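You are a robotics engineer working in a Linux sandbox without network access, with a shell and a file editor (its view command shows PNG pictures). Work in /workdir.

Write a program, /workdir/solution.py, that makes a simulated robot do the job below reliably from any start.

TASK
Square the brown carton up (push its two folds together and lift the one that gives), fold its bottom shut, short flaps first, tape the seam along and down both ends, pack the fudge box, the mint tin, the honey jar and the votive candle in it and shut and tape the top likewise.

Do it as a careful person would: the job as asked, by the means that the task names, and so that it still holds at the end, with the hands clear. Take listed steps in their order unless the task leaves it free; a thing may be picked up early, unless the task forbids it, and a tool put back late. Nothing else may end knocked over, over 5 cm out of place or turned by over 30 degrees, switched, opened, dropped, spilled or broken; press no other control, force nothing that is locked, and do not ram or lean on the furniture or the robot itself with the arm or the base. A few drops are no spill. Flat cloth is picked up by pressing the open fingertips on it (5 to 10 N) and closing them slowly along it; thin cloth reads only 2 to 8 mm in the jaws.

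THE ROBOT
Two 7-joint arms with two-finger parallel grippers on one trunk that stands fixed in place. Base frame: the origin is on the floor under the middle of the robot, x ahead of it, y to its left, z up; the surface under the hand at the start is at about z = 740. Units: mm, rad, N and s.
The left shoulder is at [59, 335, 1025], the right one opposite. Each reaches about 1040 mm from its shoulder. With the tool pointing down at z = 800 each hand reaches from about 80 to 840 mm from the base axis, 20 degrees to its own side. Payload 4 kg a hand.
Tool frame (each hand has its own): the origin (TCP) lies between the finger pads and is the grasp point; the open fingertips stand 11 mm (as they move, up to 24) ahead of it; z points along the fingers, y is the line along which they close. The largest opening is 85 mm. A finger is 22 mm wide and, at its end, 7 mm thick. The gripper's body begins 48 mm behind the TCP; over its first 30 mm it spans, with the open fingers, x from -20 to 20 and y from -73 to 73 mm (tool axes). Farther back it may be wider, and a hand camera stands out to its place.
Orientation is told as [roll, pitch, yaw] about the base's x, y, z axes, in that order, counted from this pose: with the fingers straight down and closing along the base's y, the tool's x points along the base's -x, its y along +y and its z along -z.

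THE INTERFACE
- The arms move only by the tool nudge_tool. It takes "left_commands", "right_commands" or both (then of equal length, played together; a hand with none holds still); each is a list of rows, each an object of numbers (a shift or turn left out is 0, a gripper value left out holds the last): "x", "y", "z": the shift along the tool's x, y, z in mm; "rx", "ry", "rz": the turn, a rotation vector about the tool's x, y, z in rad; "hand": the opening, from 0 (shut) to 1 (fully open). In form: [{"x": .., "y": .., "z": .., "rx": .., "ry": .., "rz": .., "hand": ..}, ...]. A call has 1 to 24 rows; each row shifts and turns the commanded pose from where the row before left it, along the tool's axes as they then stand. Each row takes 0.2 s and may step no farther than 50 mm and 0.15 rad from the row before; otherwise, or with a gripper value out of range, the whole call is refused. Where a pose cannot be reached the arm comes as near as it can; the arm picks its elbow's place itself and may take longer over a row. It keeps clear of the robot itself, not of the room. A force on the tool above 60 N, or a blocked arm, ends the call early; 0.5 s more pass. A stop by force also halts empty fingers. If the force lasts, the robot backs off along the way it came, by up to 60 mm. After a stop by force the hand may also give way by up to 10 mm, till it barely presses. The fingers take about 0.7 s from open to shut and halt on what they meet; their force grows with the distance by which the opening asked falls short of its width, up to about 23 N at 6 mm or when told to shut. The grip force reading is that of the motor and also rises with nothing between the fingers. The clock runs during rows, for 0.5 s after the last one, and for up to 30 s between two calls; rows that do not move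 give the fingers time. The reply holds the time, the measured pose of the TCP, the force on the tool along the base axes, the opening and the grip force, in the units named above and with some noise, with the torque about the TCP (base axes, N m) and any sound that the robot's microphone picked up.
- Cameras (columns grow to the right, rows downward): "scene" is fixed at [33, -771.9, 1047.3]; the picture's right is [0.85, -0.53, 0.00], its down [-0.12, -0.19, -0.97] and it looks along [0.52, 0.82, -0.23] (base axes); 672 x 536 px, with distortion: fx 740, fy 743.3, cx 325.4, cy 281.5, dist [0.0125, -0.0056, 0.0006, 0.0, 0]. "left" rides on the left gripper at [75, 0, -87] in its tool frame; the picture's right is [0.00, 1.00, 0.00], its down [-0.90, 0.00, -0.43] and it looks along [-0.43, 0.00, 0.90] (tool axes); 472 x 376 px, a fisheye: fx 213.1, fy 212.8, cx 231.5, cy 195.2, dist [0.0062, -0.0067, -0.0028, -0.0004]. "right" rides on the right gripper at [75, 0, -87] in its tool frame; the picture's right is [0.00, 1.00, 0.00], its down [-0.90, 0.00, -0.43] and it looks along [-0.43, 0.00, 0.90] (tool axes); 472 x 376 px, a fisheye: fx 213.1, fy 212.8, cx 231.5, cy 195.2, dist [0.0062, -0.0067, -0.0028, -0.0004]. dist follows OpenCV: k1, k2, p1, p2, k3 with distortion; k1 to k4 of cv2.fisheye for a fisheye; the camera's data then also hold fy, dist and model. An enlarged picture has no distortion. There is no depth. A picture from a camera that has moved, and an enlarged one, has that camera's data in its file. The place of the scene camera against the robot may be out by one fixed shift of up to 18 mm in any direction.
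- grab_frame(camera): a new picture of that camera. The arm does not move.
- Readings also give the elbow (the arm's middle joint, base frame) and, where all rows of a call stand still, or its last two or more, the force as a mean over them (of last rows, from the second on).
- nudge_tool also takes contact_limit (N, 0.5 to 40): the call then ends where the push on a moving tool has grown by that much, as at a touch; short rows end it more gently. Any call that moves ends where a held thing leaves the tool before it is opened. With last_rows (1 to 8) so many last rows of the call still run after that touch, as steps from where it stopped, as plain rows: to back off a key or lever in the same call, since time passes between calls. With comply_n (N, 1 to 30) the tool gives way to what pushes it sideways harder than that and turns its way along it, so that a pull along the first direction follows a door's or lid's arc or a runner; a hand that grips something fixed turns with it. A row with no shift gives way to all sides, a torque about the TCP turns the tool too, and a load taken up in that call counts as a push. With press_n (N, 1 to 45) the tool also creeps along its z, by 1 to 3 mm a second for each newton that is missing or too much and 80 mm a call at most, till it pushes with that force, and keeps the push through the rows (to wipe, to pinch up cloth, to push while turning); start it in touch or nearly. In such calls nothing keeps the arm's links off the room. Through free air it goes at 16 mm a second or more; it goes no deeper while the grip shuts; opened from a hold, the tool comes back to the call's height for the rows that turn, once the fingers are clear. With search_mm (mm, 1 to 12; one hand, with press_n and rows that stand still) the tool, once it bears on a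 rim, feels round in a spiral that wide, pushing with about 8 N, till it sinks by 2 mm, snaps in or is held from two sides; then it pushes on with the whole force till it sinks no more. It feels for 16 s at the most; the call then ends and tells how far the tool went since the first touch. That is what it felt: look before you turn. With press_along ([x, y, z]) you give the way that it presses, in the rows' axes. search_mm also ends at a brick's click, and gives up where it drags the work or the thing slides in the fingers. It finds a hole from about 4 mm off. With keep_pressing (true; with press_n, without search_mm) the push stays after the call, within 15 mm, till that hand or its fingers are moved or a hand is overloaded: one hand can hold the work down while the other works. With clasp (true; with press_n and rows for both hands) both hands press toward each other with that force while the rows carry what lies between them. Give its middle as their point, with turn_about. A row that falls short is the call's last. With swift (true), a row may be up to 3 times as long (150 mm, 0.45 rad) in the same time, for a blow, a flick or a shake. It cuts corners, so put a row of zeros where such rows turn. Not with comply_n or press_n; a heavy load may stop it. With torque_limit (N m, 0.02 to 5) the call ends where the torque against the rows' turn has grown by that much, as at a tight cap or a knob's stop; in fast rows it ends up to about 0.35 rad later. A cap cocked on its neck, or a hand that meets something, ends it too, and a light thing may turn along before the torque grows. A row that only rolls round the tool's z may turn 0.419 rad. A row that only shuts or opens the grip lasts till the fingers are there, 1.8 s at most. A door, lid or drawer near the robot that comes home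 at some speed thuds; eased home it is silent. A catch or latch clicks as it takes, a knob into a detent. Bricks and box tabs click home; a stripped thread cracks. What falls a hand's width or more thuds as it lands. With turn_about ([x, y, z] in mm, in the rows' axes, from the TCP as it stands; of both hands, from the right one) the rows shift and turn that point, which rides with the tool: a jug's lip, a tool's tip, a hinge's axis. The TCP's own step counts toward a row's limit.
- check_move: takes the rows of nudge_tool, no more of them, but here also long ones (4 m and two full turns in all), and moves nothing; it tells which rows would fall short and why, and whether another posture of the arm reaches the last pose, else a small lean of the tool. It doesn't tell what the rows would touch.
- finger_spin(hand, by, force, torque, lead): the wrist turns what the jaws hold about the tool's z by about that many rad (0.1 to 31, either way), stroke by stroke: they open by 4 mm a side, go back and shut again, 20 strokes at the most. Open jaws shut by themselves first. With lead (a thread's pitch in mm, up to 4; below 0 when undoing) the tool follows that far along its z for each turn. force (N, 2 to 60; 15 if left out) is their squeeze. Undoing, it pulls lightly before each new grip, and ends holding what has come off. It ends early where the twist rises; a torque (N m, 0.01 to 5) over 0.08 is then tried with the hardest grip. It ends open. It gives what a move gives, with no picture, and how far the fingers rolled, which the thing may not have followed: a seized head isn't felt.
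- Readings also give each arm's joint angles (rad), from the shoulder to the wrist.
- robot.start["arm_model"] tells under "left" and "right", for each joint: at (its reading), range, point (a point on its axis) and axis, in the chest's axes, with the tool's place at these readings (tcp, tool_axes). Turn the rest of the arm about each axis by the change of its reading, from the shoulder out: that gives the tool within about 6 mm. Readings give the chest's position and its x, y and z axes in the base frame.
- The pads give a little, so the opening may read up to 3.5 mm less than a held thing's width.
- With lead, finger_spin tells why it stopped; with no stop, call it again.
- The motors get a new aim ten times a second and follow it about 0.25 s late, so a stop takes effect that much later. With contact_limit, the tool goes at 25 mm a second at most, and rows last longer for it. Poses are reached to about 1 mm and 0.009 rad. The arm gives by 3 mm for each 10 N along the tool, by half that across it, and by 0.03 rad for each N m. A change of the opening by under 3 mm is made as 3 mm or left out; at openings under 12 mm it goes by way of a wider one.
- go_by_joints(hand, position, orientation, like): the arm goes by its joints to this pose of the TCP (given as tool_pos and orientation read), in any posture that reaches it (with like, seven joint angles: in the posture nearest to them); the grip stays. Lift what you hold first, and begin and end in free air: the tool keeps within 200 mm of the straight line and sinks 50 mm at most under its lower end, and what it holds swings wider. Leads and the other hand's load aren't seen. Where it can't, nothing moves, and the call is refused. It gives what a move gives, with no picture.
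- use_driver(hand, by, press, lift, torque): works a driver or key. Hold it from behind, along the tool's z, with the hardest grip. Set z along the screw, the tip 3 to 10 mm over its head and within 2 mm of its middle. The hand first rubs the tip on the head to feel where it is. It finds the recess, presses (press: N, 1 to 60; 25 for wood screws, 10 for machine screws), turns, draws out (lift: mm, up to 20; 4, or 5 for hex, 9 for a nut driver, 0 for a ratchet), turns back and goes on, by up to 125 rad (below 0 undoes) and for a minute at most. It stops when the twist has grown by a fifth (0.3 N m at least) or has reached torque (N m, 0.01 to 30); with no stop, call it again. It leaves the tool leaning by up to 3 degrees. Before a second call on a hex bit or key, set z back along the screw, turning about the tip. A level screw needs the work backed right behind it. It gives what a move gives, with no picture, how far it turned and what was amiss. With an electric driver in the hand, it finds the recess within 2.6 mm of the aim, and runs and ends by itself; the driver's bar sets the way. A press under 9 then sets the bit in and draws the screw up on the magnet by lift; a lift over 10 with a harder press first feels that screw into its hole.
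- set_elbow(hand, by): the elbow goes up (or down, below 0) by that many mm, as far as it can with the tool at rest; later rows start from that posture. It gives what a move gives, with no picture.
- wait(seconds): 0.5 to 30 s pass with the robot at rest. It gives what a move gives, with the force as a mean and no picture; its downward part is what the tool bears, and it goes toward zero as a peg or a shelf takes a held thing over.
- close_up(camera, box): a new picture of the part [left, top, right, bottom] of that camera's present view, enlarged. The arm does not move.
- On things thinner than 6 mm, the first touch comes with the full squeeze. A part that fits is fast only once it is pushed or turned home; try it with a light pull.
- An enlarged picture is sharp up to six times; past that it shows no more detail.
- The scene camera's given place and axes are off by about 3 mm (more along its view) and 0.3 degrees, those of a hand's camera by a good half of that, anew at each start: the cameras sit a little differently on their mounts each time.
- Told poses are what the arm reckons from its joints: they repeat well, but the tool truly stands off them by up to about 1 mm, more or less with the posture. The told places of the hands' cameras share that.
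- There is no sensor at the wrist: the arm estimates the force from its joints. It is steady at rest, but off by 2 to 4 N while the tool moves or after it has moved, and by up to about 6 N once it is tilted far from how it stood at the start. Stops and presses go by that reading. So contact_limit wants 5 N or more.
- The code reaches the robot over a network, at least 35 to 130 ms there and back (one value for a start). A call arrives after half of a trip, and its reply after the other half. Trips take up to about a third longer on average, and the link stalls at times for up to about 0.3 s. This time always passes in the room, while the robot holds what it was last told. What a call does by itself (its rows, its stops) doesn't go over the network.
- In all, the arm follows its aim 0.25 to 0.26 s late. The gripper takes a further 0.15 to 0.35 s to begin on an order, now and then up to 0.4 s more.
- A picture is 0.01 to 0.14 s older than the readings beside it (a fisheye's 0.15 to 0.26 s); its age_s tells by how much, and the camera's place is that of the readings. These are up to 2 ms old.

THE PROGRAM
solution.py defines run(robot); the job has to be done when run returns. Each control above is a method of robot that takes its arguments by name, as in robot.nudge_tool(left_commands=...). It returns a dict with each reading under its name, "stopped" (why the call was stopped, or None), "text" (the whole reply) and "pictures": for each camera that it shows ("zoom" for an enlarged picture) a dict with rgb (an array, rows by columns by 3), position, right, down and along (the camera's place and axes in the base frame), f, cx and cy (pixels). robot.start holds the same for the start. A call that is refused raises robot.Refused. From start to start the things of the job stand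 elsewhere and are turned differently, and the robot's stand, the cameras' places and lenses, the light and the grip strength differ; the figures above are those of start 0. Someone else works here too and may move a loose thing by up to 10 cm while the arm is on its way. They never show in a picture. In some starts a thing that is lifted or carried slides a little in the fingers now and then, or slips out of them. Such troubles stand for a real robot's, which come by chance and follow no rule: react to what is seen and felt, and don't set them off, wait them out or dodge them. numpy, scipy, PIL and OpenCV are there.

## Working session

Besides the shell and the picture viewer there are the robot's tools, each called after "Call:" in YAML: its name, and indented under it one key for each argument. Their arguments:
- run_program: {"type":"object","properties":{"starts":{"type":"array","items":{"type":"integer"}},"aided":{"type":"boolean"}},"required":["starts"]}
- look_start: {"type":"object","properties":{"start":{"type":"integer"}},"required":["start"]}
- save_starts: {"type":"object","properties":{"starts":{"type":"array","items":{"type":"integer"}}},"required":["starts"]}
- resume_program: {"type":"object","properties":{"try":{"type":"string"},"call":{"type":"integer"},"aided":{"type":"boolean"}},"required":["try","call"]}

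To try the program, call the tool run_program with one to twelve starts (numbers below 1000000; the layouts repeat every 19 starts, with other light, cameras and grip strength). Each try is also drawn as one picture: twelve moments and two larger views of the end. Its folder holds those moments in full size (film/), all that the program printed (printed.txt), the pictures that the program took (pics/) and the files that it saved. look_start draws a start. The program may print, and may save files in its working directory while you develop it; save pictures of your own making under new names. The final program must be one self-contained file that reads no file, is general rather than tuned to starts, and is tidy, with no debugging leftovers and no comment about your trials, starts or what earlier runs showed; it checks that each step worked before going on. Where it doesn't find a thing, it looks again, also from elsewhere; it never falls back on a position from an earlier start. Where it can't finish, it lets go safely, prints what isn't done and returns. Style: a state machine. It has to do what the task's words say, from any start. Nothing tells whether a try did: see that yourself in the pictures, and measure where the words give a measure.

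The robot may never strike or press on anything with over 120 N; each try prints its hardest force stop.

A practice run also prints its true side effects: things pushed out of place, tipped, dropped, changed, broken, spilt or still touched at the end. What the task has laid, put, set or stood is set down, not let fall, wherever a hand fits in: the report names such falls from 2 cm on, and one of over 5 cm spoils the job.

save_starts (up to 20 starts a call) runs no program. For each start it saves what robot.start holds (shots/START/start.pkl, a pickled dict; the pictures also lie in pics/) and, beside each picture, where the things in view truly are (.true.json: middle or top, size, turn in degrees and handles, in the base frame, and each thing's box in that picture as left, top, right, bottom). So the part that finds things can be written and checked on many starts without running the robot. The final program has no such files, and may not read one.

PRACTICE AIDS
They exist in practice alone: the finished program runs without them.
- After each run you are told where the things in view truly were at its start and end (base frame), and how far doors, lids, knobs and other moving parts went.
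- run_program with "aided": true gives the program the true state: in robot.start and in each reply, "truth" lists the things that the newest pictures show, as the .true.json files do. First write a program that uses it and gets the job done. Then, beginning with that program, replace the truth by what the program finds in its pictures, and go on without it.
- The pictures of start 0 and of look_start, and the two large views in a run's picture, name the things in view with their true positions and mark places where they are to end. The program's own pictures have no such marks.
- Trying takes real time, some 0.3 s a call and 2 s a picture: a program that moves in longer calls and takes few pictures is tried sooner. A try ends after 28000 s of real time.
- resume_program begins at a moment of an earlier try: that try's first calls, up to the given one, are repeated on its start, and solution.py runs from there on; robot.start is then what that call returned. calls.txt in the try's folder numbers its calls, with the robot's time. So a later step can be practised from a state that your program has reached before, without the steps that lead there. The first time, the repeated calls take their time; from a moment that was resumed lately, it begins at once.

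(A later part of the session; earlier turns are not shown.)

```bash
cd /workdir; sed -n 1,360p src/d_job.py
```

```text
# ---------------------------------------------------------------- the job

STEPS = ("square the carton up", "fold the bottom shut", "tape the bottom", "turn the carton over",
         *("pack the " + good.name for good in GOODS), "fold the top shut", "tape the top")
SAFE_LEVEL = TABLE + 330.0
CARRY_LIFT = 200.0
MOST_SETBACKS = 3
GUN = "tape gun"


class Job:
    """The state machine: each state is a method that returns the name of the next one.

    After a setback the hands let go, and the job goes on with the state named in resume.
    """

    def __init__(self, robot):
        self.robot, self.hands = robot, Hands(robot)
        self.end = "bottom"
        self.done, self.resume = [], None
        self.carton = Place(450, -150)
        self.station = self.gun = self.gun_home = self.leaflet = self.gun_hang = self.lifted_from = None
        self.goods = {}
        self.side = 1

    def run(self):
        state, setbacks = "survey", Counter()
        while state:
            self.resume = state
            try:
                state = getattr(self, state)()
            except (Setback, self.robot.Refused) as setback:
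                print(f"{state} ({self.end}): {setback}")
                setbacks[state, len(self.done)] += 1
                going_on = self.let_go() and setbacks[state, len(self.done)] <= MOST_SETBACKS
                state = self.resume if going_on else None
        missing = [step for step in STEPS if step not in self.done]
        print("Not done: " + ", ".join(missing) if missing else "The carton is packed and taped.")

    def tick(self, step):
        if step not in self.done:
            self.done.append(step)

    def let_go(self):
        """Lay down what the hands hold and take them clear of everything; False if that fails."""
        hands = self.hands
        try:
            hands.wait(0.5)
            self.rise("right" if hands.load["right"] == GUN else "left")
            self.rise("left" if hands.load["right"] == GUN else "right")
            for hand, load in hands.load.items():
                if load == GUN:
                    self.return_gun()
                elif load:
                    self.put_back(hand)
        except (Setback, self.robot.Refused) as setback:
            print(f"letting go: {setback}")
            return False
        return True

    def rise(self, hand):
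        """Take a hand off the carton's side, or off what its fingers are round, and up."""
        hands = self.hands
        position, axes = hands.aim[hand] = hands.pose(hand)
        outside = self.carton.local(position)[:2]
        outside -= np.clip(outside, (-HALF_WIDTH, -HALF_LENGTH), (HALF_WIDTH, HALF_LENGTH))
        if hands.load[hand] == GUN:
            position = position - 25 * self.carton.t * (position[2] < SAFE_LEVEL - 100)
        elif hands.opening(hand) < 8 and norm(outside) > 1 and position[2] < TOP[self.end] + FLAP:
            position = position + 20 * unit(outside[0] * self.carton.n + outside[1] * self.carton.t)
        height = lack(position[2], TOP[self.end] + FLAP + (190 if hands.load[hand] == GUN else 70))
        try:
            hands.go(**{hand: [(position, axes), (position + Z * height, axes)]}, step=30)
        except OutOfReach:
            hands.go(**{hand: [hands.eased(hand, (position + Z * height, axes))]}, step=30)

    # ------------------------------------------------------------ looking

    def surroundings(self, without=None):
        """The convex parts of what stands about the carton."""
        parts = [(block(2000, 2000, 0, TABLE - 30), "table")]
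        parts += leaflet_shape(*self.leaflet.values) if self.leaflet else []
        parts += gun_shape(*self.gun.values) if GUN not in self.hands.load.values() else []
        for good in GOODS:
            if good.name in self.goods and good != without:
                parts += good_shape(good)(*self.goods[good.name].values)
        return parts

    def parked(self, hand):
        y = float(np.clip(self.carton.y + SIDE[hand] * 360, -620, 620))
        return vec(380, y, SAFE_LEVEL), frame(-Z, X), FULL_OPENING

    def aside(self, hand):
        """Where a hand is well away from the carton."""
        return vec(330, SIDE[hand] * 560, SAFE_LEVEL + 30), frame(-Z, X), FULL_OPENING

    def look_down(self, point, distance):
        """A picture from over the point, with the left hand parked."""
        hands = self.hands
        poses = {"left": [self.parked("left")], "right": [hands.eased("right", above(point, distance))]}
        hands.go(**poses)
        for hand in filter(hands.twisted, HANDS):
            hands.go(**{hand: [self.aside(hand)]})
            with suppress(self.robot.Refused):
                hands.untwist(hand)
            hands.go(**poses)
        views = hands.look("right")
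        hands.true_up()
        return views

    def overviews(self):
        """Pairs of pictures of the whole table, from one place after another."""
        for shift in (20 * X, -70 * X - 60 * Y, 80 * X + 60 * Y):
            centre = vec(np.clip(self.carton.x, 380, 520), np.clip(self.carton.y, -330, -60), TABLE) + shift
            self.hands.go([above(centre + 380 * Y, 470)], [above(centre - 40 * Y, 470)])
            yield self.hands.look(*HANDS)

    def locate(self, form):
        """Find the carton in that form from above; gives the fit's further values."""
        for distance, shift in ((210, 0 * X), (300, -40 * X), (330, 50 * X - 60 * Y)):
            top = self.carton.at(0, 0, form.level) + shift
            result = find_carton(self.look_down(top, distance), form, self.carton, 170)
            if result:
                self.carton = carton_place(result)
                if norm(self.carton.foot[:2] - top[:2]) < 70:
                    return result.values[3:]
        raise Setback(f"the carton is not seen {form.name}")

    def glance(self, form):
        """With both hands at the carton, see that it is still where they expect it."""
        result = settle(self.hands.look(*HANDS), form.shape, self.carton, form.extra, least=0.4)
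        if not result or not self.carton.close_to(Place(*result.values[:3]), 13, 5):
            raise Setback("the carton is not where the hands expect it")
        self.hands.true_up()

    def survey(self):
        """Find everything from above and choose where the carton is to stand."""
        hands = self.hands
        views = []
        if not hands.table:
            views = [hands.view(hand, self.robot.start["pictures"][hand]) for hand in HANDS]
            flat = find_carton(views, FLAT, self.carton, 350)
            self.carton = carton_place(flat) if flat else self.carton
        for fresh in self.overviews():
            views += fresh
            flat = find_carton(fresh[1:], FLAT, self.carton, 350)
            self.carton = carton_place(flat) if flat else self.carton
            self.gun = find_gun(fresh, self.carton, 600) or self.gun
            self.leaflet = find_leaflet(views, Place(700, self.carton.y), 300)
            for good in GOODS:
                place = find_good(fresh, good, Place(470, self.carton.y + 250), 380)
                self.goods.update({good.name: place} if place else {})
            if flat and self.gun and len(self.goods) == len(GOODS):
                self.side = slot_side(fresh[1:], self.carton)
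                self.station = self.choose_station(views)
                return "square_up"
        raise Setback("the carton, the tape gun or one of the goods is not found")

    def reassess(self):
        """See from several places how far the carton has been erected, and go on from there."""
        forms = {"survey": FLAT, "stand_up": TUBE, "fold_short": open_form("bottom")}
        centre = self.carton.at(0, 0, TABLE)
        views = self.look_down(centre + 30 * X + 70 * Y, 480)
        for shift in (-70 * Y, 70 * X):
            views = views[-1:] + self.look_down(centre + shift, 480)
            fits = {}
            for state, form in forms.items():
                rough = find_carton(views, form, self.carton, 200)
                fits[state] = rough and settle(views, form.shape, carton_place(rough), form.extra)
            if any(fits.values()):
                state = max(filter(fits.get, fits), key=lambda name: fits[name].support)
                self.carton = carton_place(fits[state])
                return state
        raise Setback("the carton is neither flat nor squared up")

    def choose_station(self, views):
        """The place with the most room for the carton and the hands, well within reach."""
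        grid = level_grid((450, -200), 300, 330, TABLE, 5)
        bare = np.max([view.sample("table", grid) * view.sample("seen", grid) for view in views], axis=0)
        inside = np.all(np.abs(self.carton.local(grid)[..., :2]) < (HALF_TUBE + 8, FLAT_HALF_LENGTH + 8), axis=-1)
        taken = grid[cv2.blur(np.maximum(bare, inside).astype(np.float32), (3, 3)) < 0.4]
        goods = np.array([place.foot for place in self.goods.values()])
        gun = self.gun.world([GUN_ROLL, GUN_GRIP, GUN_ROLLER])
        leaflet = self.leaflet.world(slab((0,), range(-210, 211, 30), (0,))) if self.leaflet else None

        def cost(place):
            def gap(points, half_n=HALF_WIDTH):
                return np.linalg.norm(np.maximum(np.abs(place.local(points)[:, :2]) - (half_n, HALF_LENGTH), 0), axis=1)
            total = ((place.x - 440) / 10) ** 2 + ((place.y + 200) / 12) ** 2
            total += 5 * (gap(taken, HALF_TUBE) < 6).sum()
            total += (lack(gap(goods), 90) ** 2).sum() / 4 + (lack(gap(gun), (115, 110, 60)) ** 2).sum() / 4
            return total + (0 if leaflet is None else lack(gap(leaflet).min(), 105) ** 2 / 6)
        return min((Place(x, y) for x in range(370, 521, 10) for y in range(-330, -99, 10)), key=cost)

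    # ------------------------------------------------------------ erecting

    def fold_fingers(self, stance, lifted, backed, lift_lean=4.0, back_lean=0.0):
        """Both hands' waypoints with the fingers' inner edges at two points (along, height).

        The stance is how far beyond the folds' middle the fingers are, and how far they pitch.
        """
        carton, (offset, pitch), pair = self.carton, stance, []
        along = carton.t * self.side
        for (v, z), lean, outward in ((lifted, lift_lean, along), (backed, back_lean, -along)):
            axes = turn(carton.n * self.side, -lean) @ turn(carton.t, pitch) @ frame(-Z, outward)
            edge = carton.at(offset, 0, TABLE + z + 5 * sin(abs(pitch))) + along * v
            pair.append(tip_at(edge + axes[:, 0] * 11, axes))
        return pair[::self.side]

    def beside_folds(self, stance, height):
        return self.fold_fingers(stance, (FLAT_HALF_LENGTH + 7, height), (-FLAT_HALF_LENGTH - 7, height))

    def bending_fingers(self, stance, bend):
        """The fingers at the folds of the carton as it opens."""
        short = bend.opened - bend.rolled
        lifted = vec(bend.hinge, BOARD) + 220 * vec(cos(bend.rolled), sin(bend.rolled))
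        backed = vec(bend.hinge, BOARD) + 150 * vec(-cos(short), sin(short))
        across = unit(backed - lifted) * bend.squeeze
        lifted += across + BOARD * vec(max(sin(bend.rolled), sin(min(short, 90))), -1)
        lifted[1] = max(lifted[1], 1.5 + 11 * sin(bend.lift_lean))
        slope = max(bend.back_lean, short - 90)
        backed -= across + BOARD * vec(sin(short), cos(short)) + bend.overlap * vec(sin(slope), cos(slope))
        return self.fold_fingers(stance, lifted, backed, bend.lift_lean, bend.back_lean)

    def choose_stance(self):
        """The stance at the flat carton's folds with room for both hands, within their reach."""
        things = Obstacles(self.surroundings())

        def cost(stance):
            pairs = [self.beside_folds(stance, 10)]
            pairs += [self.bending_fingers(stance, Bend(*row)) for row in OPENING[2::3] + EASING[-2:]]
            room = min(things.room(*pose) for pose in pairs[0])
            return lack(room, 6) + self.hands.strain(pairs) + abs(stance[0]) / 20 + abs(stance[1]) / 3
        return min(product(range(-40, 41, 10), range(-12, 13, 4)), key=cost)

    def square_up(self):
        """Push the folds together, lift the one that gives and bend the carton past square."""
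        hands, fold, self.resume = self.hands, FLAT_HALF_LENGTH, "survey"
        for _ in range(4):
            stance = self.choose_stance()
            hands.both([self.beside_folds(stance, 90)])
            result = settle(hands.look(*HANDS), flat_shape, self.carton, least=0.4)
            if not result:
                raise Setback("the flat carton is not where it was")
            before, self.carton = self.carton, carton_place(result)
            if self.carton.close_to(before, 12, 4):
                break
        hands.both([self.beside_folds(stance, z) for z in (70, 18)], step=25)
        self.glance(FLAT)
        self.resume = "reassess"
        hands.both([self.fold_fingers(stance, (fold + gap, z), (-fold - gap, 1)) for gap, z in
                    ((7, 1.5), (-4, 1.5), (-8, 16.5), (-14, 16.5))], step=5)
        self.check_squeeze()
        for rows, step in ((LIFTING, 8), (OPENING, 13)):
            hands.both([self.bending_fingers(stance, Bend(*row)) for row in rows], step=step)
        hands.wait(3)
        hands.both([self.bending_fingers(stance, Bend(*row)) for row in EASING], step=18)
        lifter, backer = HANDS[::self.side]
        along = self.carton.t * self.side
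        hands.go(**{lifter: [hands.shifted(lifter, along * v + Z * z) for v, z in ((10, 0), (25, 30), (50, 240))],
                    backer: [hands.shifted(backer, -along * v + Z * z) for v, z in ((10, 0), (20, 30), (40, 130))]})
        self.carton = Place(*self.carton.at(0, 7 * self.side, 0)[:2], self.carton.yaw)
        return "stand_up"

    def check_squeeze(self):
        pushes = [SIDE[hand] * self.hands.force(hand) @ self.carton.t for hand in HANDS]
        if min(pushes) < 1 or sum(pushes) < 7:
            raise Setback("the hands do not feel the carton between them")

    def squeeze(self, pair_at):
        """Close the clasp on the carton's end walls and check that it bears."""
        self.hands.true_up()
        self.hands.both([pair_at(4), pair_at(-6)], step=9)
        self.check_squeeze()

    def carry(self):
        """Lift the squared carton between both hands and set it down at its station."""
        hands, start = self.hands, self.carton

        def pitched(pitch, gap, share=0.0, lift=0.0):
            place = start.towards(self.station, share)
            return clasp(place.at(0, 0, TUBE.level - 28 + lift), place.t, gap, turn(place.t, pitch) @ place.n, 55)

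        def cost(pitch):
            return hands.strain([pitched(pitch, gap, share) for gap in (25, -6) for share in (0, 1)]) + abs(pitch) / 4
        pair_at = partial(pitched, min(range(-30, 31, 5), key=cost))
        hands.both([pair_at(45, 0, 130), pair_at(25)])
        self.glance(TUBE)
        self.squeeze(pair_at)
        hands.both([pair_at(-6, share, 65) for share in (0, 0.5, 1)] + [pair_at(-6, 1, 10)], step=20, spin=3.5)
        hands.both([pair_at(-6, 1, -2), pair_at(8, 1, -1)], step=6)
        self.carton = self.station
        hands.both([pair_at(25, 1), pair_at(45, 1, 130)])

    def stand_up(self):
        """Stand the squared carton at its station with its bottom flaps up."""
        hands, self.resume = self.hands, "reassess"
        height, = self.locate(TUBE)
        if height < 2 * HALF_WIDTH - 15:
            raise Setback("the carton has not stayed square")
        self.tick("square the carton up")
        if not self.carton.close_to(self.station, 25, 5):
            self.carry()
            self.locate(TUBE)
        start = self.carton

        def pair_at(gap, angle=0.0, lift=0.0):
            place = start.towards(self.station, angle / 90)
            rotation = turn(place.t, angle)
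            centre = place.at(0, 0, TABLE + HALF_WIDTH * cos(angle) + HALF_TUBE * sin(angle) + lift)
            return clasp(centre + rotation @ (38 * Z - 32 * place.n), place.t, gap,
                         rotation @ (place.n * cos(50) + Z * sin(50)), 12)
        hands.both([pair_at(50, 0, 120), pair_at(30)])
        self.glance(TUBE)
        self.squeeze(pair_at)
        hands.both([pair_at(-6, angle, 22) for angle in np.linspace(0, 90, 13)], step=25)
        hands.both([pair_at(-6, 90, -1), pair_at(5, 90)], step=8)
        self.carton = self.station
        hands.both([pair_at(35, 90), pair_at(60, 90, 130)], step=30)
        return "fold_short"

    def turn_over(self):
        """Turn the carton over between both hands, so that its open top is up."""
        self.locate(roof_form("bottom", 90.0))
        hands, start = self.hands, self.carton

        def pair_at(gap, z, angle=0.0, slant=22.0):
            place, pair = start.towards(self.station, angle / 180), []
            for position, axes, opening in clasp(place.at(0, 0, TABLE + z), place.t, gap, place.n, slant):
                pair.append((position, frame(axes[:, 2], turn(place.t, angle) @ place.n), opening))
            return pair
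        hands.both([pair_at(70, 220), pair_at(30, 92)])
        self.glance(roof_form("bottom", 90.0))
        self.squeeze(lambda gap: pair_at(gap, 92))
        hands.both([pair_at(-6, 140), pair_at(-6, 185, 0, 0)], step=15, spin=4.6)
        hands.both([pair_at(-6, 185, angle, 0) for angle in (45, 90, 135, 180)])
        hands.both([pair_at(-6, 130, 180), pair_at(-6, 100, 180)], step=15, spin=4.6)
        hands.both([pair_at(-6, 86, 180)], step=5)
        self.carton, self.end, self.resume = self.station, "top", "check_open"
        hands.both([pair_at(8, 88, 180), pair_at(35, 95, 180)], step=12)
        hands.both([pair_at(70, 260, 180)])
        return "check_open"

    def check_open(self):
        self.locate(open_form("top"))
        self.tick("turn the carton over")
        return "pack"

    # ------------------------------------------------------------ folding

    def flap_finger(self, hinge, inward, axes, angle, radius, clear):
        """The waypoint with a shut finger's edge on the outside of a flap that stands at the angle."""
        point = (hinge + radius * (Z * cos(angle) + inward * sin(angle))
                 + (BOARD + clear) * (Z * sin(angle) - inward * cos(angle)))
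        return tip_at(point + axes[:, 0] * 10 * np.clip((80 - angle) / 12, -1, 1), axes)

    def fold_short(self):
        """Bend both short flaps far inwards, so that they spring back no higher than level."""
        hands = self.hands
        self.locate(open_form(self.end))
```

```bash
cd /workdir; sed -n 361,730p src/d_job.py
```

```text
        carton = self.carton

        def pair_at(angle, clear=0.0, lift=0.0):
            return [raised(self.flap_finger(
                carton.at(0, side * (HALF_LENGTH - BOARD), TOP[self.end] - 2 * BOARD), -side * carton.t,
                frame(-Z - side * carton.t * 0.2 * min(1, angle / 60), side * carton.t), angle, 52, clear), lift)
                for side in (1, -1)]
        hands.both([pair_at(0, 40, 70)])
        self.glance(open_form(self.end))
        hands.both([pair_at(0, 10)])
        hands.both([pair_at(angle) for angle in np.linspace(0, 156, 14)], step=14)
        hands.wait(8)
        hands.both([pair_at(angle) for angle in (140, 120, 105, 90, 70)] + [pair_at(70, 0, 130)])
        return "fold_long"

    def fold_long(self):
        """Fold both long flaps down over the short ones; they spring back to a roof."""
        hands = self.hands
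        self.locate(roof_form(self.end, 0.0))
        carton = self.carton

        def pair_at(angle, clear=0.0, lift=0.0):
            return [raised(self.flap_finger(
                carton.at(side * (HALF_WIDTH - BOARD), side * 16, TOP[self.end] - BOARD), -side * carton.n,
                frame(turn(carton.t, side * 10 * min(1, angle / 45)) @ turn(carton.n, -side * 30) @ -Z, side * carton.n),
                angle, 56, clear), lift + BOARD * sin(angle)) for side in (1, -1)]
        hands.both([pair_at(0, 25, 70)])
        self.glance(roof_form(self.end, 0.0))
        hands.both([pair_at(0, 10)])
        hands.both([pair_at(angle) for angle in np.linspace(0, 97, 10)], step=12)
        hands.wait(4)
        hands.both([pair_at(angle) for angle in (80, 65, 50, 35)] + [pair_at(35, 20, 90)])
        if min(self.locate(roof_form(self.end, 50.0))) < 35:
            raise Setback("a long flap has not stayed folded")
        self.tick(f"fold the {self.end} shut")
        return "tape"

    # ------------------------------------------------------------ taping

    def gun_grasp(self, swing=0.0, lift=0.0):
        """The pose that holds the gun's handle, lifted about the roller by the angle of swing."""
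        grip = self.gun.world(GUN_GRIP) + Z * (GUN_LEVEL + lift)
        return grip + 220 * (self.gun.n * (1 - cos(swing)) + Z * sin(swing)), frame(-Z, -self.gun.n)

    def gun_carried(self):
        return self.hands.eased("right", (vec(480, self.carton.y - 330, TABLE + 400), frame(-Z, X)))

    def over_gun(self, lift):
        return self.hands.eased("right", (*self.gun_grasp(0, lift), 55))

    def seek_gun(self):
        """Look for the gun all over the table."""
        for views in self.overviews():
            place = find_gun(views, self.carton, 650)
            if place:
                self.gun = place
                return "tape"
        raise Setback("the tape gun is not found")

    def take_gun(self):
        hands = self.hands
        for _ in range(4):
            hands.go([self.parked("left")], [self.over_gun(300), self.over_gun(160)])
            before, place = self.gun, find_gun(hands.look("right"), self.gun, 220)
            if not place:
                self.resume = "seek_gun"
                raise Setback("the tape gun is not where it was")
            self.gun = place
            if place.close_to(before, 20, 8):
                break
        hands.true_up()
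        for lift in (50, 0):
            if not hands.go(right=[self.gun_grasp(0, lift)], touch=10):
                raise Setback("the fingers met something beside the gun's handle")
            result = settle(hands.look("right"), gun_shape, self.gun, least=0.4)
            if not result or not self.gun.close_to(Place(*result.values), 11, 4):
                raise Setback("the tape gun has been moved")
        hands.grip("right", 0)
        if not 15 < hands.opening("right") < 28:
            hands.grip("right", 55)
            raise Setback("the fingers did not shut on the gun's handle")
        hands.load["right"], self.gun_home = GUN, self.gun_home or self.gun
        hands.go(right=[self.gun_grasp(0, 150)], step=15)
        hands.go(right=[hands.eased("right", self.gun_grasp(0, 360))])

    def tip_gun(self):
        """With the left hand, tip the gun in the right one till its handle rests on the palm."""
        hands, grip = self.hands, vec(470, self.carton.y - 140, TABLE + 430)

        def finger(droop, clear=0.0):
            ahead, up = Y * cos(droop) - Z * sin(droop), Y * sin(droop) + Z * cos(droop)
            return tip_at(grip + 127 * ahead + (17 + clear) * up - 15 * X, frame(-Y - Z, X))
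        hands.go(right=[(grip, frame(-Z, -Y))], spin=7)
        hands.go([raised(hands.aim["left"], 190), finger(0, 60), finger(0, 10)])
        hands.go([finger(droop) for droop in np.linspace(0, GUN_HANG[3], 6)], step=12)
        hands.go([finger(GUN_HANG[3], 120)])
        hands.go(right=[self.gun_carried()], spin=7)

    def return_gun(self):
        hands, self.gun = self.hands, self.gun_home
        hands.go(right=[self.gun_carried(), hands.eased("right", self.gun_grasp(42, 210)), self.gun_grasp(42, 28)],
                 spin=7)
        hands.go(right=[self.gun_grasp(swing) for swing in (40, 30, 20, 10, 0)], step=15)
        hands.load["right"] = self.gun_home = None
        hands.grip("right", 55)
        hands.go(right=[self.gun_grasp(0, 80), self.over_gun(300)])

    def roller_at(self, along, height, pitch):
        """The right hand's waypoint with the gun's roller there, from the middle of the seam."""
        carton, hang = self.carton, gun_axes(self.gun_hang[3])
        axes = turn(carton.n, pitch) @ np.column_stack([-Z, -carton.t, -carton.n]) @ hang.T
        return carton.at(0, along, TOP[self.end] + height) - axes @ (self.gun_hang[:3] + hang @ GUN_ROLLER), axes

    def measure_gun(self):
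        """See with the left camera how the gun hangs in the right hand."""
        hands, carton = self.hands, self.carton
        self.gun_hang = vec(*GUN_HANG)
        pose = self.roller_at(-250, TABLE + 130 - TOP[self.end], 0)
        middle = carton.at(0, -200, TABLE + 250)
        for rise in (40, 28):
            back = carton.t * cos(rise) + Z * sin(rise)
            hands.go([(middle + back * 200 - carton.n * CAMERA_OUT, frame(-back, carton.n), FULL_OPENING)],
                     [raised(pose, 60), pose], spin=7)
            result = fit(hands.look("left"), held_gun_shape(*hands.pose("right")), GUN_HANG, (15, 1, 15, 8),
                         (25, 18, 12, 8, 5, 4, 3))
            if result.support > 0.4 and np.all(np.abs(result.values - GUN_HANG) < (25, 5, 25, 12)):
                self.gun_hang = result.values
                hands.true_up()
                return
        raise Setback("the gun is not seen in the hand")

    def holding_flaps(self, along, height, opening):
        """The left hand's waypoint with a finger on either side of the seam."""
        carton = self.carton
        return tip_at(carton.at(0, along, TOP[self.end] + height),
                      frame(-Z * cos(20) - carton.t * sin(20), -carton.t), opening)

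    def bracing(self, height):
        """The left hand's waypoint on the far flap, out of the way of the gun."""
        carton, things, poses = self.carton, Obstacles(self.surroundings()), []
        for azimuth in (45, 40, 35, 30, 25):
            axes = frame(-(carton.t * cos(azimuth) + carton.n * sin(azimuth)) * cos(33) - Z * sin(33), Z)
            poses.append(tip_at(carton.at(55, 55, TOP[self.end] - 13) + axes[:, 0] * 10, axes))
        best = min(poses, key=lambda pose: lack(things.room(*pose), 10)
                   + self.hands.arms["left"].strain([pose]))
        return raised(best, height + 13)

    def lay_tape(self):
        """Roll the tape up the right end, along the seam and down the left end, and cut it."""
        hands, carton, edge = self.hands, self.carton, HALF_LENGTH
        deeper = np.zeros(3)

        def roll(rows, **options):
            hands.go(right=[(position + deeper, axes) for position, axes in (self.roller_at(*row) for row in rows)],
                     **options)

        def bear(row, way, force):
            for _ in range(3):
                missing = force + hands.force("right") @ way
                if -7 < missing < 2:
                    break
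                deeper[:] += way * np.clip(missing, -1, 4)
                roll([row], step=5)
        hands.go([self.holding_flaps(30, 150, 75), self.holding_flaps(0, 85, 75)],
                 [self.roller_at(-200, 40, 30), self.roller_at(-160, -45, 56)], spin=7)
        hands.true_up()
        hands.go([self.holding_flaps(0, height, opening) for height, opening in (
            (50, 75), (42, 62), (42, 62), (28, 62), (28, 44), (28, 44), (28, 44), (12, 44),
            (12, 26), (12, 26), (12, 26), (-10, 26))], step=8)
        hands.sounds.clear()
        roll([(-134, -45, 56)], step=20)
        roll([(-118, -45, 56)], step=5)
        bear((-118, -45, 56), carton.t, 7)
        roll([(-118, -4, 56)], step=8)
        if not hands.heard("rip"):
            raise Setback("the tape has not taken on the end wall")
        deeper[:] /= 2
        roll([(-120, 6, 52), (-119, 12, 44), (-110, 12, 34), (-100, 8, 28), (-90, 6, 25)], step=12, spin=5.7)
        deeper[:] = 0
        bear((-90, 6, 25), -Z, 6)
        roll([(-60, 6, 20)], step=12)
        hands.go([self.holding_flaps(0, 25, 40), self.holding_flaps(50, 60, 40), self.bracing(60), self.bracing(10)])
        hands.go([self.bracing(-13)], step=6)
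        roll([(0, 6, 15), (50, 7, 10), (80, 8, 5), (105, 9, -10)], step=14)
        roll([(113, 10, -25)] + [(edge + 12 * sin(a), 12 * cos(a), pitch)
                                 for a, pitch in ((30, -35), (60, -42), (90, -48))], step=15, spin=5.7)
        hands.sounds.clear()
        roll([(116, -8, -51), (112, -14, -52), (110, -28, -52)], step=6)
        bear((110, -28, -52), -carton.t, 5)
        roll([(110, -50, -52)], step=6)
        roll([(120, -50, -46), (126, -50, -36), (134, -50, -26)], step=10, spin=4.6)
        roll([(170, -30, -26)], step=15)
        roll([(170, 60, -10), (-100, 120, 10)])
        hands.go([self.bracing(60)])
        self.resume = "check_tape"
        if not hands.heard("snap"):
            raise Setback("the tape was not heard to part")

    def tape(self):
        """Tape the seam with the gun and lay the gun back where it was."""
        self.take_gun()
        self.tip_gun()
        self.measure_gun()
        self.lay_tape()
        self.return_gun()
        return "check_tape"

    def check_tape(self):
        """See that the tape lies along the whole seam and down both ends."""
        hands, level = self.hands, TOP[self.end]
        self.locate(roof_form(self.end, 90.0))
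        carton = self.carton
        parts = {"seam": (hands.look("right")[0], np.arange(-100, 101, 5), (level,))}
        hands.both([[above(carton.at(0, SIDE[hand] * 270, level), 170) for hand in HANDS]])
        for hand, view in zip(HANDS, hands.look(*HANDS)):
            parts[hand + " end"] = view, (SIDE[hand] * HALF_LENGTH,), level - np.arange(12, 33, 4)
        for name, (view, ts, zs) in parts.items():
            if taped_share(view, carton, ts, zs) < 0.85:
                self.resume = "tape"
                raise Setback(f"the tape does not lie on the {name}")
        self.tick(f"tape the {self.end}")
        return "turn_over" if self.end == "bottom" else "finish"

    # ------------------------------------------------------------ packing

    def grip_height(self, good):
        """How high over a good's foot the TCP holds it."""
        return max(good.height - 28, 4) + (4 if good.length else 0) + finger_length(good.width)

    def leaning(self, good, camera):
        """The hand's axes at a good: it leans to the camera's side or away, as it will in the carton."""
        return frame(-Z * cos(good.lean) + np.sign(good.slot[1]) * camera * sin(good.lean), camera)

    def pick_pose(self, good, yaw):
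        return self.goods[good.name].at(0, 0, TABLE + self.grip_height(good)), self.leaning(good, heading(yaw))

    def place_pose(self, good, lift):
        """The pose with the good that high over its slot; higher up it is over the carton's middle."""
        carton, (across, along), share = self.carton, good.slot, np.clip((170 - lift) / 120, 0, 1)
        tilt = good.tilt * share
        height = 1.5 * BOARD + lift + self.grip_height(good) * cos(tilt) + good.width / 2 * sin(abs(tilt))
        return (carton.at(across * share, along, TABLE + height),
                turn(carton.t, -tilt) @ self.leaning(good, -np.sign(along) * carton.t))

    def choose_grasp(self, good):
        """The hand and the yaw with the most room about the good, within that arm's reach."""
        things = Obstacles(self.surroundings(good) + open_shape("top")(*self.carton.values))
        place, inside = self.goods[good.name], [self.place_pose(good, lift) for lift in (50, CARRY_LIFT)]

        def cost(grasp):
            arm, pose = self.hands.arms[grasp[0]], self.pick_pose(good, grasp[1])
            room = min(things.room(*raised(pose, z), good.width + 22) for z in (0, 40, 80, 120))
            strain = arm.strain([pose, raised(pose, CARRY_LIFT), *inside])
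            roll = abs(arm.roll(*pose) - arm.middle_roll)
            return lack(room, 15) + 2 * strain + roll / 25 + lack(150, roll) / 3 - SIDE[grasp[0]]
        return min(product(HANDS, (place.yaw, place.yaw + 180) if good.length else range(0, 360, 15)), key=cost)

    def approach(self, good):
        """Bring a hand over the good till it is seen where it is expected; gives the hand and its yaw."""
        hands = self.hands
        for _ in range(4):
            hand, yaw = self.choose_grasp(good)
            other, pose = HANDS[hand == "left"], (*self.pick_pose(good, yaw), FULL_OPENING)
            hands.both([[hands.shifted(h, Z * lack(hands.aim[h][0][2], TABLE + CARRY_LIFT + 20)) for h in HANDS]])
            hands.go(**{other: [self.aside(other)]})
            hands.go(**{hand: [raised(pose, CARRY_LIFT), raised(pose, 100)]})
            before = self.goods.pop(good.name)
            place = find_good(hands.look(hand), good, before, 170)
            if not place:
                raise Setback(f"the {good.name} is not where it was")
            self.goods[good.name] = place
            if place.close_to(before, 15, 15 if good.length else 90):
                return hand, yaw + wrap(place.yaw - yaw, 180) if good.length else yaw
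        raise Setback(f"the {good.name} is not seen twice in one place")

    def pick(self, good):
        """Take the good from the table; gives the hand that holds it."""
        hands, (hand, yaw) = self.hands, self.approach(good)
        place = self.goods[good.name]
        pose = self.lifted_from = self.pick_pose(good, yaw)
        hands.true_up()
        for lift in (45, 0):
            if not hands.go(**{hand: [(*raised(pose, lift), good.width + 22)]}, touch=10):
                raise Setback(f"the fingers met something at the {good.name}")
            result = settle(hands.look(hand), good_shape(good), place, least=0.4)
            if not result or not place.close_to(Place(*result.values), 10, 8 if good.length else 90):
                raise Setback(f"the {good.name} has been moved")
        hands.grip(hand, 0)
        if abs(hands.opening(hand) - good.width) > 5:
            hands.grip(hand, good.width + 22)
            raise Setback(f"the fingers did not shut on the {good.name}")
        hands.load[hand] = good.name
        hands.go(**{hand: [raised(pose, 40), raised(pose, CARRY_LIFT)]}, step=35)
        return hand

    def put_back(self, hand):
        """Set a good down where it was taken from."""
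        hands, pose = self.hands, self.lifted_from
        hands.go(**{hand: [raised(pose, CARRY_LIFT), raised(pose, 70)]})
        hands.go(**{hand: [pose]}, touch=9)
        hands.load[hand] = None
        hands.grip(hand, hands.opening(hand) + 22)
        hands.go(**{hand: [raised(pose, CARRY_LIFT)]})

    def see_into_carton(self, hand):
        """A picture from over the open carton, which also tells where that stands."""
        pose = above(self.carton.at(0, 0, open_form("top").level), 200)[:2]
        self.hands.go(**{hand: [self.hands.eased(hand, pose)]}, step=40)
        views = self.hands.look(hand)
        result = find_carton(views, open_form("top"), self.carton, 150)
        if not result:
            raise Setback("the open carton is not seen")
        self.carton = carton_place(result)
        return views

    def next_good(self):
        return next((good for good in GOODS if "pack the " + good.name not in self.done), None)

    def seek_good(self):
        """Look for the next good all over the table, and then in the carton."""
        good = self.next_good()
        for views in self.overviews():
            place = find_good(views, good, Place(470, self.carton.y + 150), 500)
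            if place:
                self.goods[good.name] = place
                return "pack"
        self.locate(open_form("top"))
        if not lies_inside(self.hands.look("right")[0], good, self.carton):
            raise Setback(f"the {good.name} is not found")
        self.tick("pack the " + good.name)
        return "pack"

    def pack(self):
        """Put the next good into the carton."""
        hands, good = self.hands, self.next_good()
        if not good:
            return "fold_short"
        if good.name not in self.goods:
            return "seek_good"
        hand = self.pick(good)
        self.see_into_carton(hand)
        way = [self.place_pose(good, lift) for lift in (CARRY_LIFT, 170, 50, 1)]
        hands.go(**{hand: way[:1]})
        hands.true_up()
        if not hands.go(**{hand: way[1:]}, touch=9) and hands.aim[hand][0][2] > way[-1][0][2] + 12:
            raise Setback(f"the {good.name} met something on its way into the carton")
        hands.load[hand] = None
        del self.goods[good.name]
        hands.grip(hand, good.width + 8)
        hands.go(**{hand: way[-2::-1]}, step=30)
        if not lies_inside(self.see_into_carton(hand)[0], good, self.carton):
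            raise Setback(f"the {good.name} is not seen in the carton")
        self.tick("pack the " + good.name)
        return "pack"

    def finish(self):
        self.hands.both([[self.parked(hand) for hand in HANDS]])
        return None


def run(robot):
    Job(robot).run()
```

```bash
cd /workdir; cat dev/dbg.py; cat dev/b.py; cat dev/ed.py; cat dev/lg.py; cat dev/va.py; cat dev/layouts.py
```

```text
# ======== development harness (not part of the solution)
import pickle, base64, traceback
np.set_printoptions(precision=1, suppress=True, linewidth=200)
_F=[]
def log(*a):
    if not _F: _F.append(open('log.txt','w'))
    print(*a,file=_F[0],flush=True)
class _Spy:
    def __init__(s,r): s.r=r; s.start=r.start; s.Refused=r.Refused; s.n=CALL; s.last=r.start; s.job=None; s.P={}; s.K=set()
    def __getattr__(s,name):
        def f(**kw):
            s.n+=1; r=getattr(s.r,name)(**kw); s.last=r
            if name=='check_move': pass
            elif name!='grab_frame': s.line(name,r,kw)
            else: s.seen(r,kw['camera'])
            return r
        return f
    def things(s,r):
        t=r.get('truth') or []; t=t['things'] if isinstance(t,dict) else t
        return {x['name'].replace('brown carton ','').replace(' flap',''):x for x in t}
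    def carton(s,T):
        c=T.get('brown carton')
        if not c: return ''
        out=''
        if 'left wall' in T and 'right wall' in T:
            m=(np.array(T['left wall']['centre'])+T['right wall']['centre'])/2; out='C(%.0f %.0f %.0f)'%tuple(m)
        out+=' y%d t%d '%(c['yaw']+90,c['tilt'])
        e=s.job.end[0]
        return out+' '.join('%s=%d'%(''.join(w[0] for w in n.split()),x['now']) for n,x in sorted(T.items()) if 'now' in x and (n=='right wall' or n.split()[1][0]==e and abs(x['now'])>=1))
    def line(s,name,r,kw):
        fr=[f for f in traceback.extract_stack() if f.name in vars(Job) and f.name not in('run','step')]
        H=s.job.hands; out=''
        for n,x in s.things(r).items():
            if n in('fudge box','mint tin','honey jar','votive candle','green tape gun','leaflet'):
                c=np.array(x['centre'],float); o=s.P.get(n); held=[h for h in HANDS if H.load[h] and H.load[h] in n]
                if held:
                    p,R=np.array(r[held[0]+'_tool_pos']),Rotation.from_euler('xyz',r[held[0]+'_orientation']).as_matrix()@np.diag([-1.,1,-1]); c=R.T@(c-p); key=n+' held'; o=s.P.get(key); s.P.pop(n,None)
                    if o is None or norm(c-o)>3: log('    HELD',n,c,'tilt',x.get('tilt')); s.P[key]=c
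                else:
                    s.P.pop(n+' held',None)
                    if o is None and c[2]<800 and n in s.K or o is not None and norm(c-o)>3: log('    MOVED' if o is not None else '    LAID',n,o,c,'yaw',x.get('yaw'),'tilt',x.get('tilt'))
                    if o is None or norm(c-o)>3: s.P[n]=c
                    s.K.add(n)
        for h in HANDS:
            if h+'_commands' in kw:
                out+=' %s F[%.0f %.0f %.0f] e[%.0f %.0f %.0f] g%.0f q[%s]'%(h[0].upper(),*(np.array(r[h+'_ft_force'])-H.zero[h]),*(np.array(r[h+'_tool_pos'])-H.aim[h][0]),r[h+'_width'],' '.join('%.1f'%v for v in r[h+'_joint angles']))
        txt=[l for l in r['text'].split('\n') if not l.startswith(('time_s','left_','right_','chest','left joints','right joints','stops so far'))]
        if out or txt: log(' #%d t%.0f %s:%d'%(s.n,r['time_s'],fr[-1].name if fr else '',fr[-1].lineno if fr else 0),out,s.carton(s.things(r)) if TRUTH else '',*['\n    TXT '+t[:300] for t in txt])
    def seen(s,r,cam): s.T=s.things(r); log(' #%d pic %s'%(s.n,cam),s.carton(s.T))
_fit=fit
def fit(views,shape,values,*a,**k):
    r=_fit(views,shape,values,*a,**k); nm=shape.__qualname__.split('.')[0]
    log('   fit',nm,r.values,'s%.2f'%r.support,'d',r.doubt)
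    if DRAW:
        for v in views:
            im=(v.picture['rgb']*(0.6+0.4*v.layers['seen'][...,None])).astype(np.uint8); im=cv2.resize(im,None,fx=1.5,fy=1.5); ps=shape(*r.values)
            for (pts,_),(i,j,sh,n) in zip(ps,silhouette(v,ps)):
                for u,w in v.project(pts[i]*(1-sh)+pts[j]*sh): cv2.circle(im,(int((u+.5)*1.5),int((w+.5)*1.5)),0,(255,0,255),1)
            _N[0]+=1; cv2.imwrite('fit_%03d_%s.jpg'%(_N[0],nm),im[...,::-1])
    return r
_N=[0]
_look=Hands.look
def _lk(self,*hs):
    V=_look(self,*hs)
    for h,v in zip(hs,V): pickle.dump((dict(v.picture),self.table[h],*self.pose(h),self.opening(h),{x:self.pose(x) for x in HANDS},getattr(self.robot,'T',None)),open('v_%03d_%s.pkl'%(self.robot.n,h),'wb'))
    return V
Hands.look=_lk
def run(robot):
    spy=_Spy(robot); job=spy.job=Job(spy)
    first=[None]
    if BLOB:
        d=pickle.loads(base64.b64decode(BLOB)); first[0]=d.pop('_state'); h=d.pop('_hands')
        dec=lambda v:Place(*v[1]) if isinstance(v,tuple) and v and isinstance(v[0],str) and v[0]=='P' else {k:dec(x) for k,x in v.items()} if isinstance(v,dict) else v
        job.__dict__.update(dec(d)); job.hands.table=h['table']; job.hands.load=h['load']
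    def wrap_state(state):
        step=getattr(job,state)
        def st():
            if first[0]:
                nxt,first[0]=first[0],None; return nxt
            enc=lambda v:('P',v.values) if isinstance(v,Place) else {k:enc(x) for k,x in v.items()} if isinstance(v,dict) else v
            d=enc({k:v for k,v in job.__dict__.items() if k not in('robot','hands') and not callable(v)}); d['_state']=state; d['_hands']=dict(table=job.hands.table,load=job.hands.load)
            pickle.dump(d,open('ck_%03d_%s.pkl'%(spy.n,state),'wb'))
            log('STATE',state,job.end,'call',spy.n,'carton',np.array(job.carton.values),'station',job.station and np.array(job.station.values))
            if STOP==state+':'+job.end: return None
            try: return step()
            except Exception as e: log('SETBACK',repr(e)); raise
        setattr(job,state,st)
    for name in 'survey reassess square_up stand_up fold_short fold_long tape seek_gun check_tape turn_over check_open pack seek_good finish'.split(): wrap_state(name)
    job.run()

_ts=taped_share
def taped_share(*a):
    r=_ts(*a); log('   taped %.2f'%r); return r

_ci=colour_inside
def colour_inside(*a):
    r=_ci(*a); log('   inside %.2f'%r); return r
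_legs=Hands.legs
def _lg(self,hand,way):
    L=_legs(self,hand,way)
    for l in L:
        if abs(l.twist)>181: log('   LONG',hand,'%.0f'%l.twist)
    return L
Hands.legs=_lg
_ut=Hands.untwist
def _u(self,hand): log('   UNTWIST',hand,self.reading[hand+'_joint angles']); _ut(self,hand)
Hands.untwist=_u
import sys,base64,glob
# b.py [stop=state:end] [from=run:start:call] [final]
o=dict(a.split('=') if '=' in a else (a,1) for a in sys.argv[1:])
src=''.join(open(f).read() for f in sorted(glob.glob('/workdir/src/*.py')))
if 'final' not in o:
    blob,call=None,0
    if 'from' in o:
        r,k,c=o['from'].split(':'); call=int(c); f=glob.glob('/workdir/runs/%03d_start%s/ck_%03d_*.pkl'%(int(r),k,call))[-1]; print('resume',f.split('/')[-2:],call)
        blob=base64.b64encode(open(f,'rb').read()).decode()
    src+='\nBLOB=%r\nCALL=%d\nSTOP=%r\nDRAW=True\nTRUTH=True\n'%(blob,call,o.get('stop'))+open('/workdir/dev/dbg.py').read()
    if 'x' in o: src+=open('/workdir/dev/'+o['x']).read()
open('/workdir/solution.py','w').write(src); compile(src,'solution.py','exec')
import re
A,B,C,D=('/workdir/src/%s.py'%n for n in('a_base','b_vision','c_motion','d_job'))
def sub(f,a,b,n=1):
    s=open(f).read(); assert s.count(a)>=1,(f,a[:60]); assert n==0 or s.count(a)==n,(s.count(a),a[:60]); open(f,'w').write(s.replace(a,b))
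def between(f,a,b,new):
    s=open(f).read(); i=s.index(a); j=s.index(b,i); open(f,'w').write(s[:i]+new+s[j:])
import sys,re,glob
# lg.py run start [from_call to_call] : full lines in range; otherwise brief
r,k=sys.argv[1:3]; f=glob.glob('/workdir/runs/%03d_start%s/log.txt'%(int(r),k))[0]
a,b=(int(sys.argv[3]),int(sys.argv[4])) if len(sys.argv)>4 else (None,None)
n=0
for l in open(f):
    m=re.match(r' #(\d+)',l)
    if m: n=int(m.group(1))
    l=l.rstrip()
    if a is not None:
        if a<=n<=b:
            if 'q' not in sys.argv: l=re.sub(r' q\[[^\]]*\]','',l)
            print(l[:230])
    elif re.match(r'STATE|SETBACK|\s+(MOVED|HELD|LAID|taped|inside|UNTWIST)',l) or 'TXT' in l and 'heard: rip' not in l and 'heard: snap' not in l: print('#%d'%n,re.sub(r' station.*','',l)[:200])
# offline helpers: load saved views
import sys,pickle,glob
exec(open('/workdir/src/a_base.py').read()+open('/workdir/src/b_vision.py').read())
from PIL import Image
np.set_printoptions(precision=2,suppress=True,linewidth=200)
def load(run,call,hand=None):
    f=glob.glob('/workdir/runs/%03d_*/v_%03d_%s.pkl'%(run,call,hand or '*'))[0]
    return loadf(f)
def loadf(f):
    pic,tab,p,R,o,both,T=pickle.load(open(f,'rb')); v=View(pic,tab,p,R,o); v.both,v.T,v.pose,v.opening=both,T,(p,R),o
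    return v
def draw(view,parts=(),scale=2,pts=()):
    im=(view.picture['rgb']*(0.5+0.5*view.layers['seen'][...,None])).astype(np.uint8); im=cv2.resize(im,None,fx=scale,fy=scale,interpolation=cv2.INTER_CUBIC)
    for ps in parts:
        for (P,_),(a,b,s,n) in zip(ps,silhouette(view,ps)):
            for u,v in view.project(P[a]*(1-s)+P[b]*s): cv2.circle(im,(int((u+.5)*scale),int((v+.5)*scale)),0,(255,0,255),1)
    for P in pts:
        for u,v in view.project(P): cv2.circle(im,(int((u+.5)*scale),int((v+.5)*scale)),0,(0,255,255),1)
    return im
def save(ims,cols,name='/workdir/pics/m.png'):
    ims=list(ims); ims+=[ims[0]*0]*(-len(ims)%cols)
    Image.fromarray(np.vstack([np.hstack(ims[i:i+cols]) for i in range(0,len(ims),cols)])).save(name)
import json,glob,numpy as np
def things(k):
    T={}
    for f in glob.glob('/workdir/shots/%d/pics/*.true.json'%k):
        d=json.load(open(f)); d=d['things'] if isinstance(d,dict) else d
        for x in d: T[x['name']]=x
    return T
if __name__=='__main__':
    import cv2
    W=[]
    for k in range(19):
        T=things(k); im=np.full((330,390,3),255,np.uint8); sc=0.25
        P=lambda p:(int(195-(p[1]+100)*sc),int(320-p[0]*sc))
        def box(c,L,Wd,yaw,col):
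            a=np.radians(yaw); e=np.array([np.cos(a),np.sin(a)]); f=np.array([-e[1],e[0]]); c=np.array(c[:2])
            cv2.polylines(im,[np.array([P(c+e*L/2*i+f*Wd/2*j) for i,j in((1,1),(1,-1),(-1,-1),(-1,1))])],True,col,1)
        for n,x in T.items():
            if n=='brown carton':
                a=np.radians(x['yaw']); box(np.array(x['centre'][:2])+75*np.array([np.cos(a),np.sin(a)]),370,251,x['yaw'],(0,80,160))
                cv2.line(im,P((x['centre'][0]-180,600)),P((x['centre'][0]-180,-800)),(200,200,200),1)
            elif 'brown carton' not in n and 'size' in x:
                box(x['centre'],x['size'][0],x['size'][1],x['yaw'],(0,140,0) if 'gun' in n else (200,0,0) if 'leaf' in n else (0,0,200) if n.split()[0] in('fudge','mint','honey','votive') else (0,0,0))
        box((430,-170),157,227,0,(255,0,255))
        for y in(335,-335): cv2.circle(im,P((59,y)),10,(0,0,0),1)
        cv2.putText(im,str(k),(5,20),0,.6,(0,0,0)); W.append(im[60:])
        cv2.putText(W[-1],str(k),(5,20),0,.6,(0,0,0))
        print(k,{n.replace('brown ','').replace('green tape ',''):(x['centre'][:2],x['yaw']) for n,x in T.items() if n in('brown carton','green tape gun','leaflet')})
    W.append(W[0]*0+255)
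    cv2.imwrite('/workdir/pics/m.png',np.vstack([np.hstack(W[i:i+4]) for i in range(0,20,4)]))
```

```bash
cd /workdir; ls runs/053_start25 | grep -v '^v_\|^fit_\|^ck_'; cat runs/053_start25/printed.txt; cat runs/053_start35/printed.txt; grep -l slipped runs/*/printed.txt; for s in 25 35; do python3 dev/lg.py 53 $s | tail -30; done
```

```text
calls.txt
film
film.png
log.txt
pics
printed.txt
solution.py
tape (bottom): the tape gun slipped out of the right hand
tape (bottom): the tape gun is not where it was
seek_gun (bottom): the tape gun is not found
seek_gun (bottom): the tape gun is not found
seek_gun (bottom): the tape gun is not found
seek_gun (bottom): the tape gun is not found
Not done: tape the bottom, turn the carton over, pack the fudge box, pack the mint tin, pack the honey jar, pack the votive candle, fold the top shut, tape the top
tape (bottom): the tape gun slipped out of the right hand
tape (bottom): the tape gun is not where it was
seek_gun (bottom): the tape gun is not found
seek_gun (bottom): the tape gun is not found
seek_gun (bottom): the tape gun is not found
seek_gun (bottom): the tape gun is not found
Not done: tape the bottom, turn the carton over, pack the fudge box, pack the mint tin, pack the honey jar, pack the votive candle, fold the top shut, tape the top
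runs/048_start0/printed.txt
runs/049_start10/printed.txt
runs/052_start12/printed.txt
runs/053_start25/printed.txt
runs/053_start35/printed.txt
#0 STATE survey bottom call 0 carton [ 450. -150.    0.]
#4 STATE square_up bottom call 4 carton [ 435.9 -199.    -0.4]
#19 STATE stand_up bottom call 19 carton [ 432.6 -189.1   -0.2]
#30 STATE fold_short bottom call 30 carton [ 440. -200.    0.]
#41 STATE fold_long bottom call 41 carton [ 440.5 -199.     0.3]
#55 STATE tape bottom call 55 carton [ 442.3 -197.7    3.7]
#65     HELD green tape gun [-56.8 -51.6 121.9] tilt 90
#67     TXT stopped in row 9 (right hand): the held thing left the tool; the commanded pose is now the measured one
#67 SETBACK Setback('the tape gun slipped out of the right hand')
#67     LAID green tape gun None [ 443. -611.  786.] yaw 11.0 tilt 90
#71 STATE tape bottom call 71 carton [ 442.3 -197.7    3.7]
#74 SETBACK Setback('the tape gun is not where it was')
#77 STATE seek_gun bottom call 77 carton [ 442.3 -197.7    3.7]
#89 SETBACK Setback('the tape gun is not found')
#92 STATE seek_gun bottom call 92 carton [ 442.3 -197.7    3.7]
#104 SETBACK Setback('the tape gun is not found')
#107 STATE seek_gun bottom call 107 carton [ 442.3 -197.7    3.7]
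#119 SETBACK Setback('the tape gun is not found')
#122 STATE seek_gun bottom call 122 carton [ 442.3 -197.7    3.7]
#134 SETBACK Setback('the tape gun is not found')
#0 STATE survey bottom call 0 carton [ 450. -150.    0.]
#4 STATE square_up bottom call 4 carton [ 451.6 -276.9    1.8]
#19 STATE stand_up bottom call 19 carton [ 447.  -269.4    1.6]
#41 STATE fold_short bottom call 41 carton [ 430. -230.    0.]
#52 STATE fold_long bottom call 52 carton [ 433.2 -228.     0.4]
#66 STATE tape bottom call 66 carton [ 434.6 -224.7    4.3]
#77     HELD green tape gun [-58.8  16.8  59.4] tilt 45
#79     HELD green tape gun [115.2  87.8 354.9] tilt 159
#80     TXT heard: thud
#80     TXT stopped in row 5 (right hand): the held thing left the tool; the commanded pose is now the measured one
#80     HELD green tape gun [127.4 110.1 369.5] tilt 174
#80 SETBACK Setback('the tape gun slipped out of the right hand')
#80     LAID green tape gun None [ 268. -482.  767.] yaw 34.0 tilt 174
#83     TXT stopped in row 1 (right hand): the held thing left the tool; the commanded pose is now the measured one
#86 STATE tape bottom call 86 carton [ 434.6 -224.7    4.3]
#89 SETBACK Setback('the tape gun is not where it was')
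#92 STATE seek_gun bottom call 92 carton [ 434.6 -224.7    4.3]
#104 SETBACK Setback('the tape gun is not found')
#107 STATE seek_gun bottom call 107 carton [ 434.6 -224.7    4.3]
#119 SETBACK Setback('the tape gun is not found')
#122 STATE seek_gun bottom call 122 carton [ 434.6 -224.7    4.3]
#134 SETBACK Setback('the tape gun is not found')
#137 STATE seek_gun bottom call 137 carton [ 434.6 -224.7    4.3]
#149 SETBACK Setback('the tape gun is not found')
```

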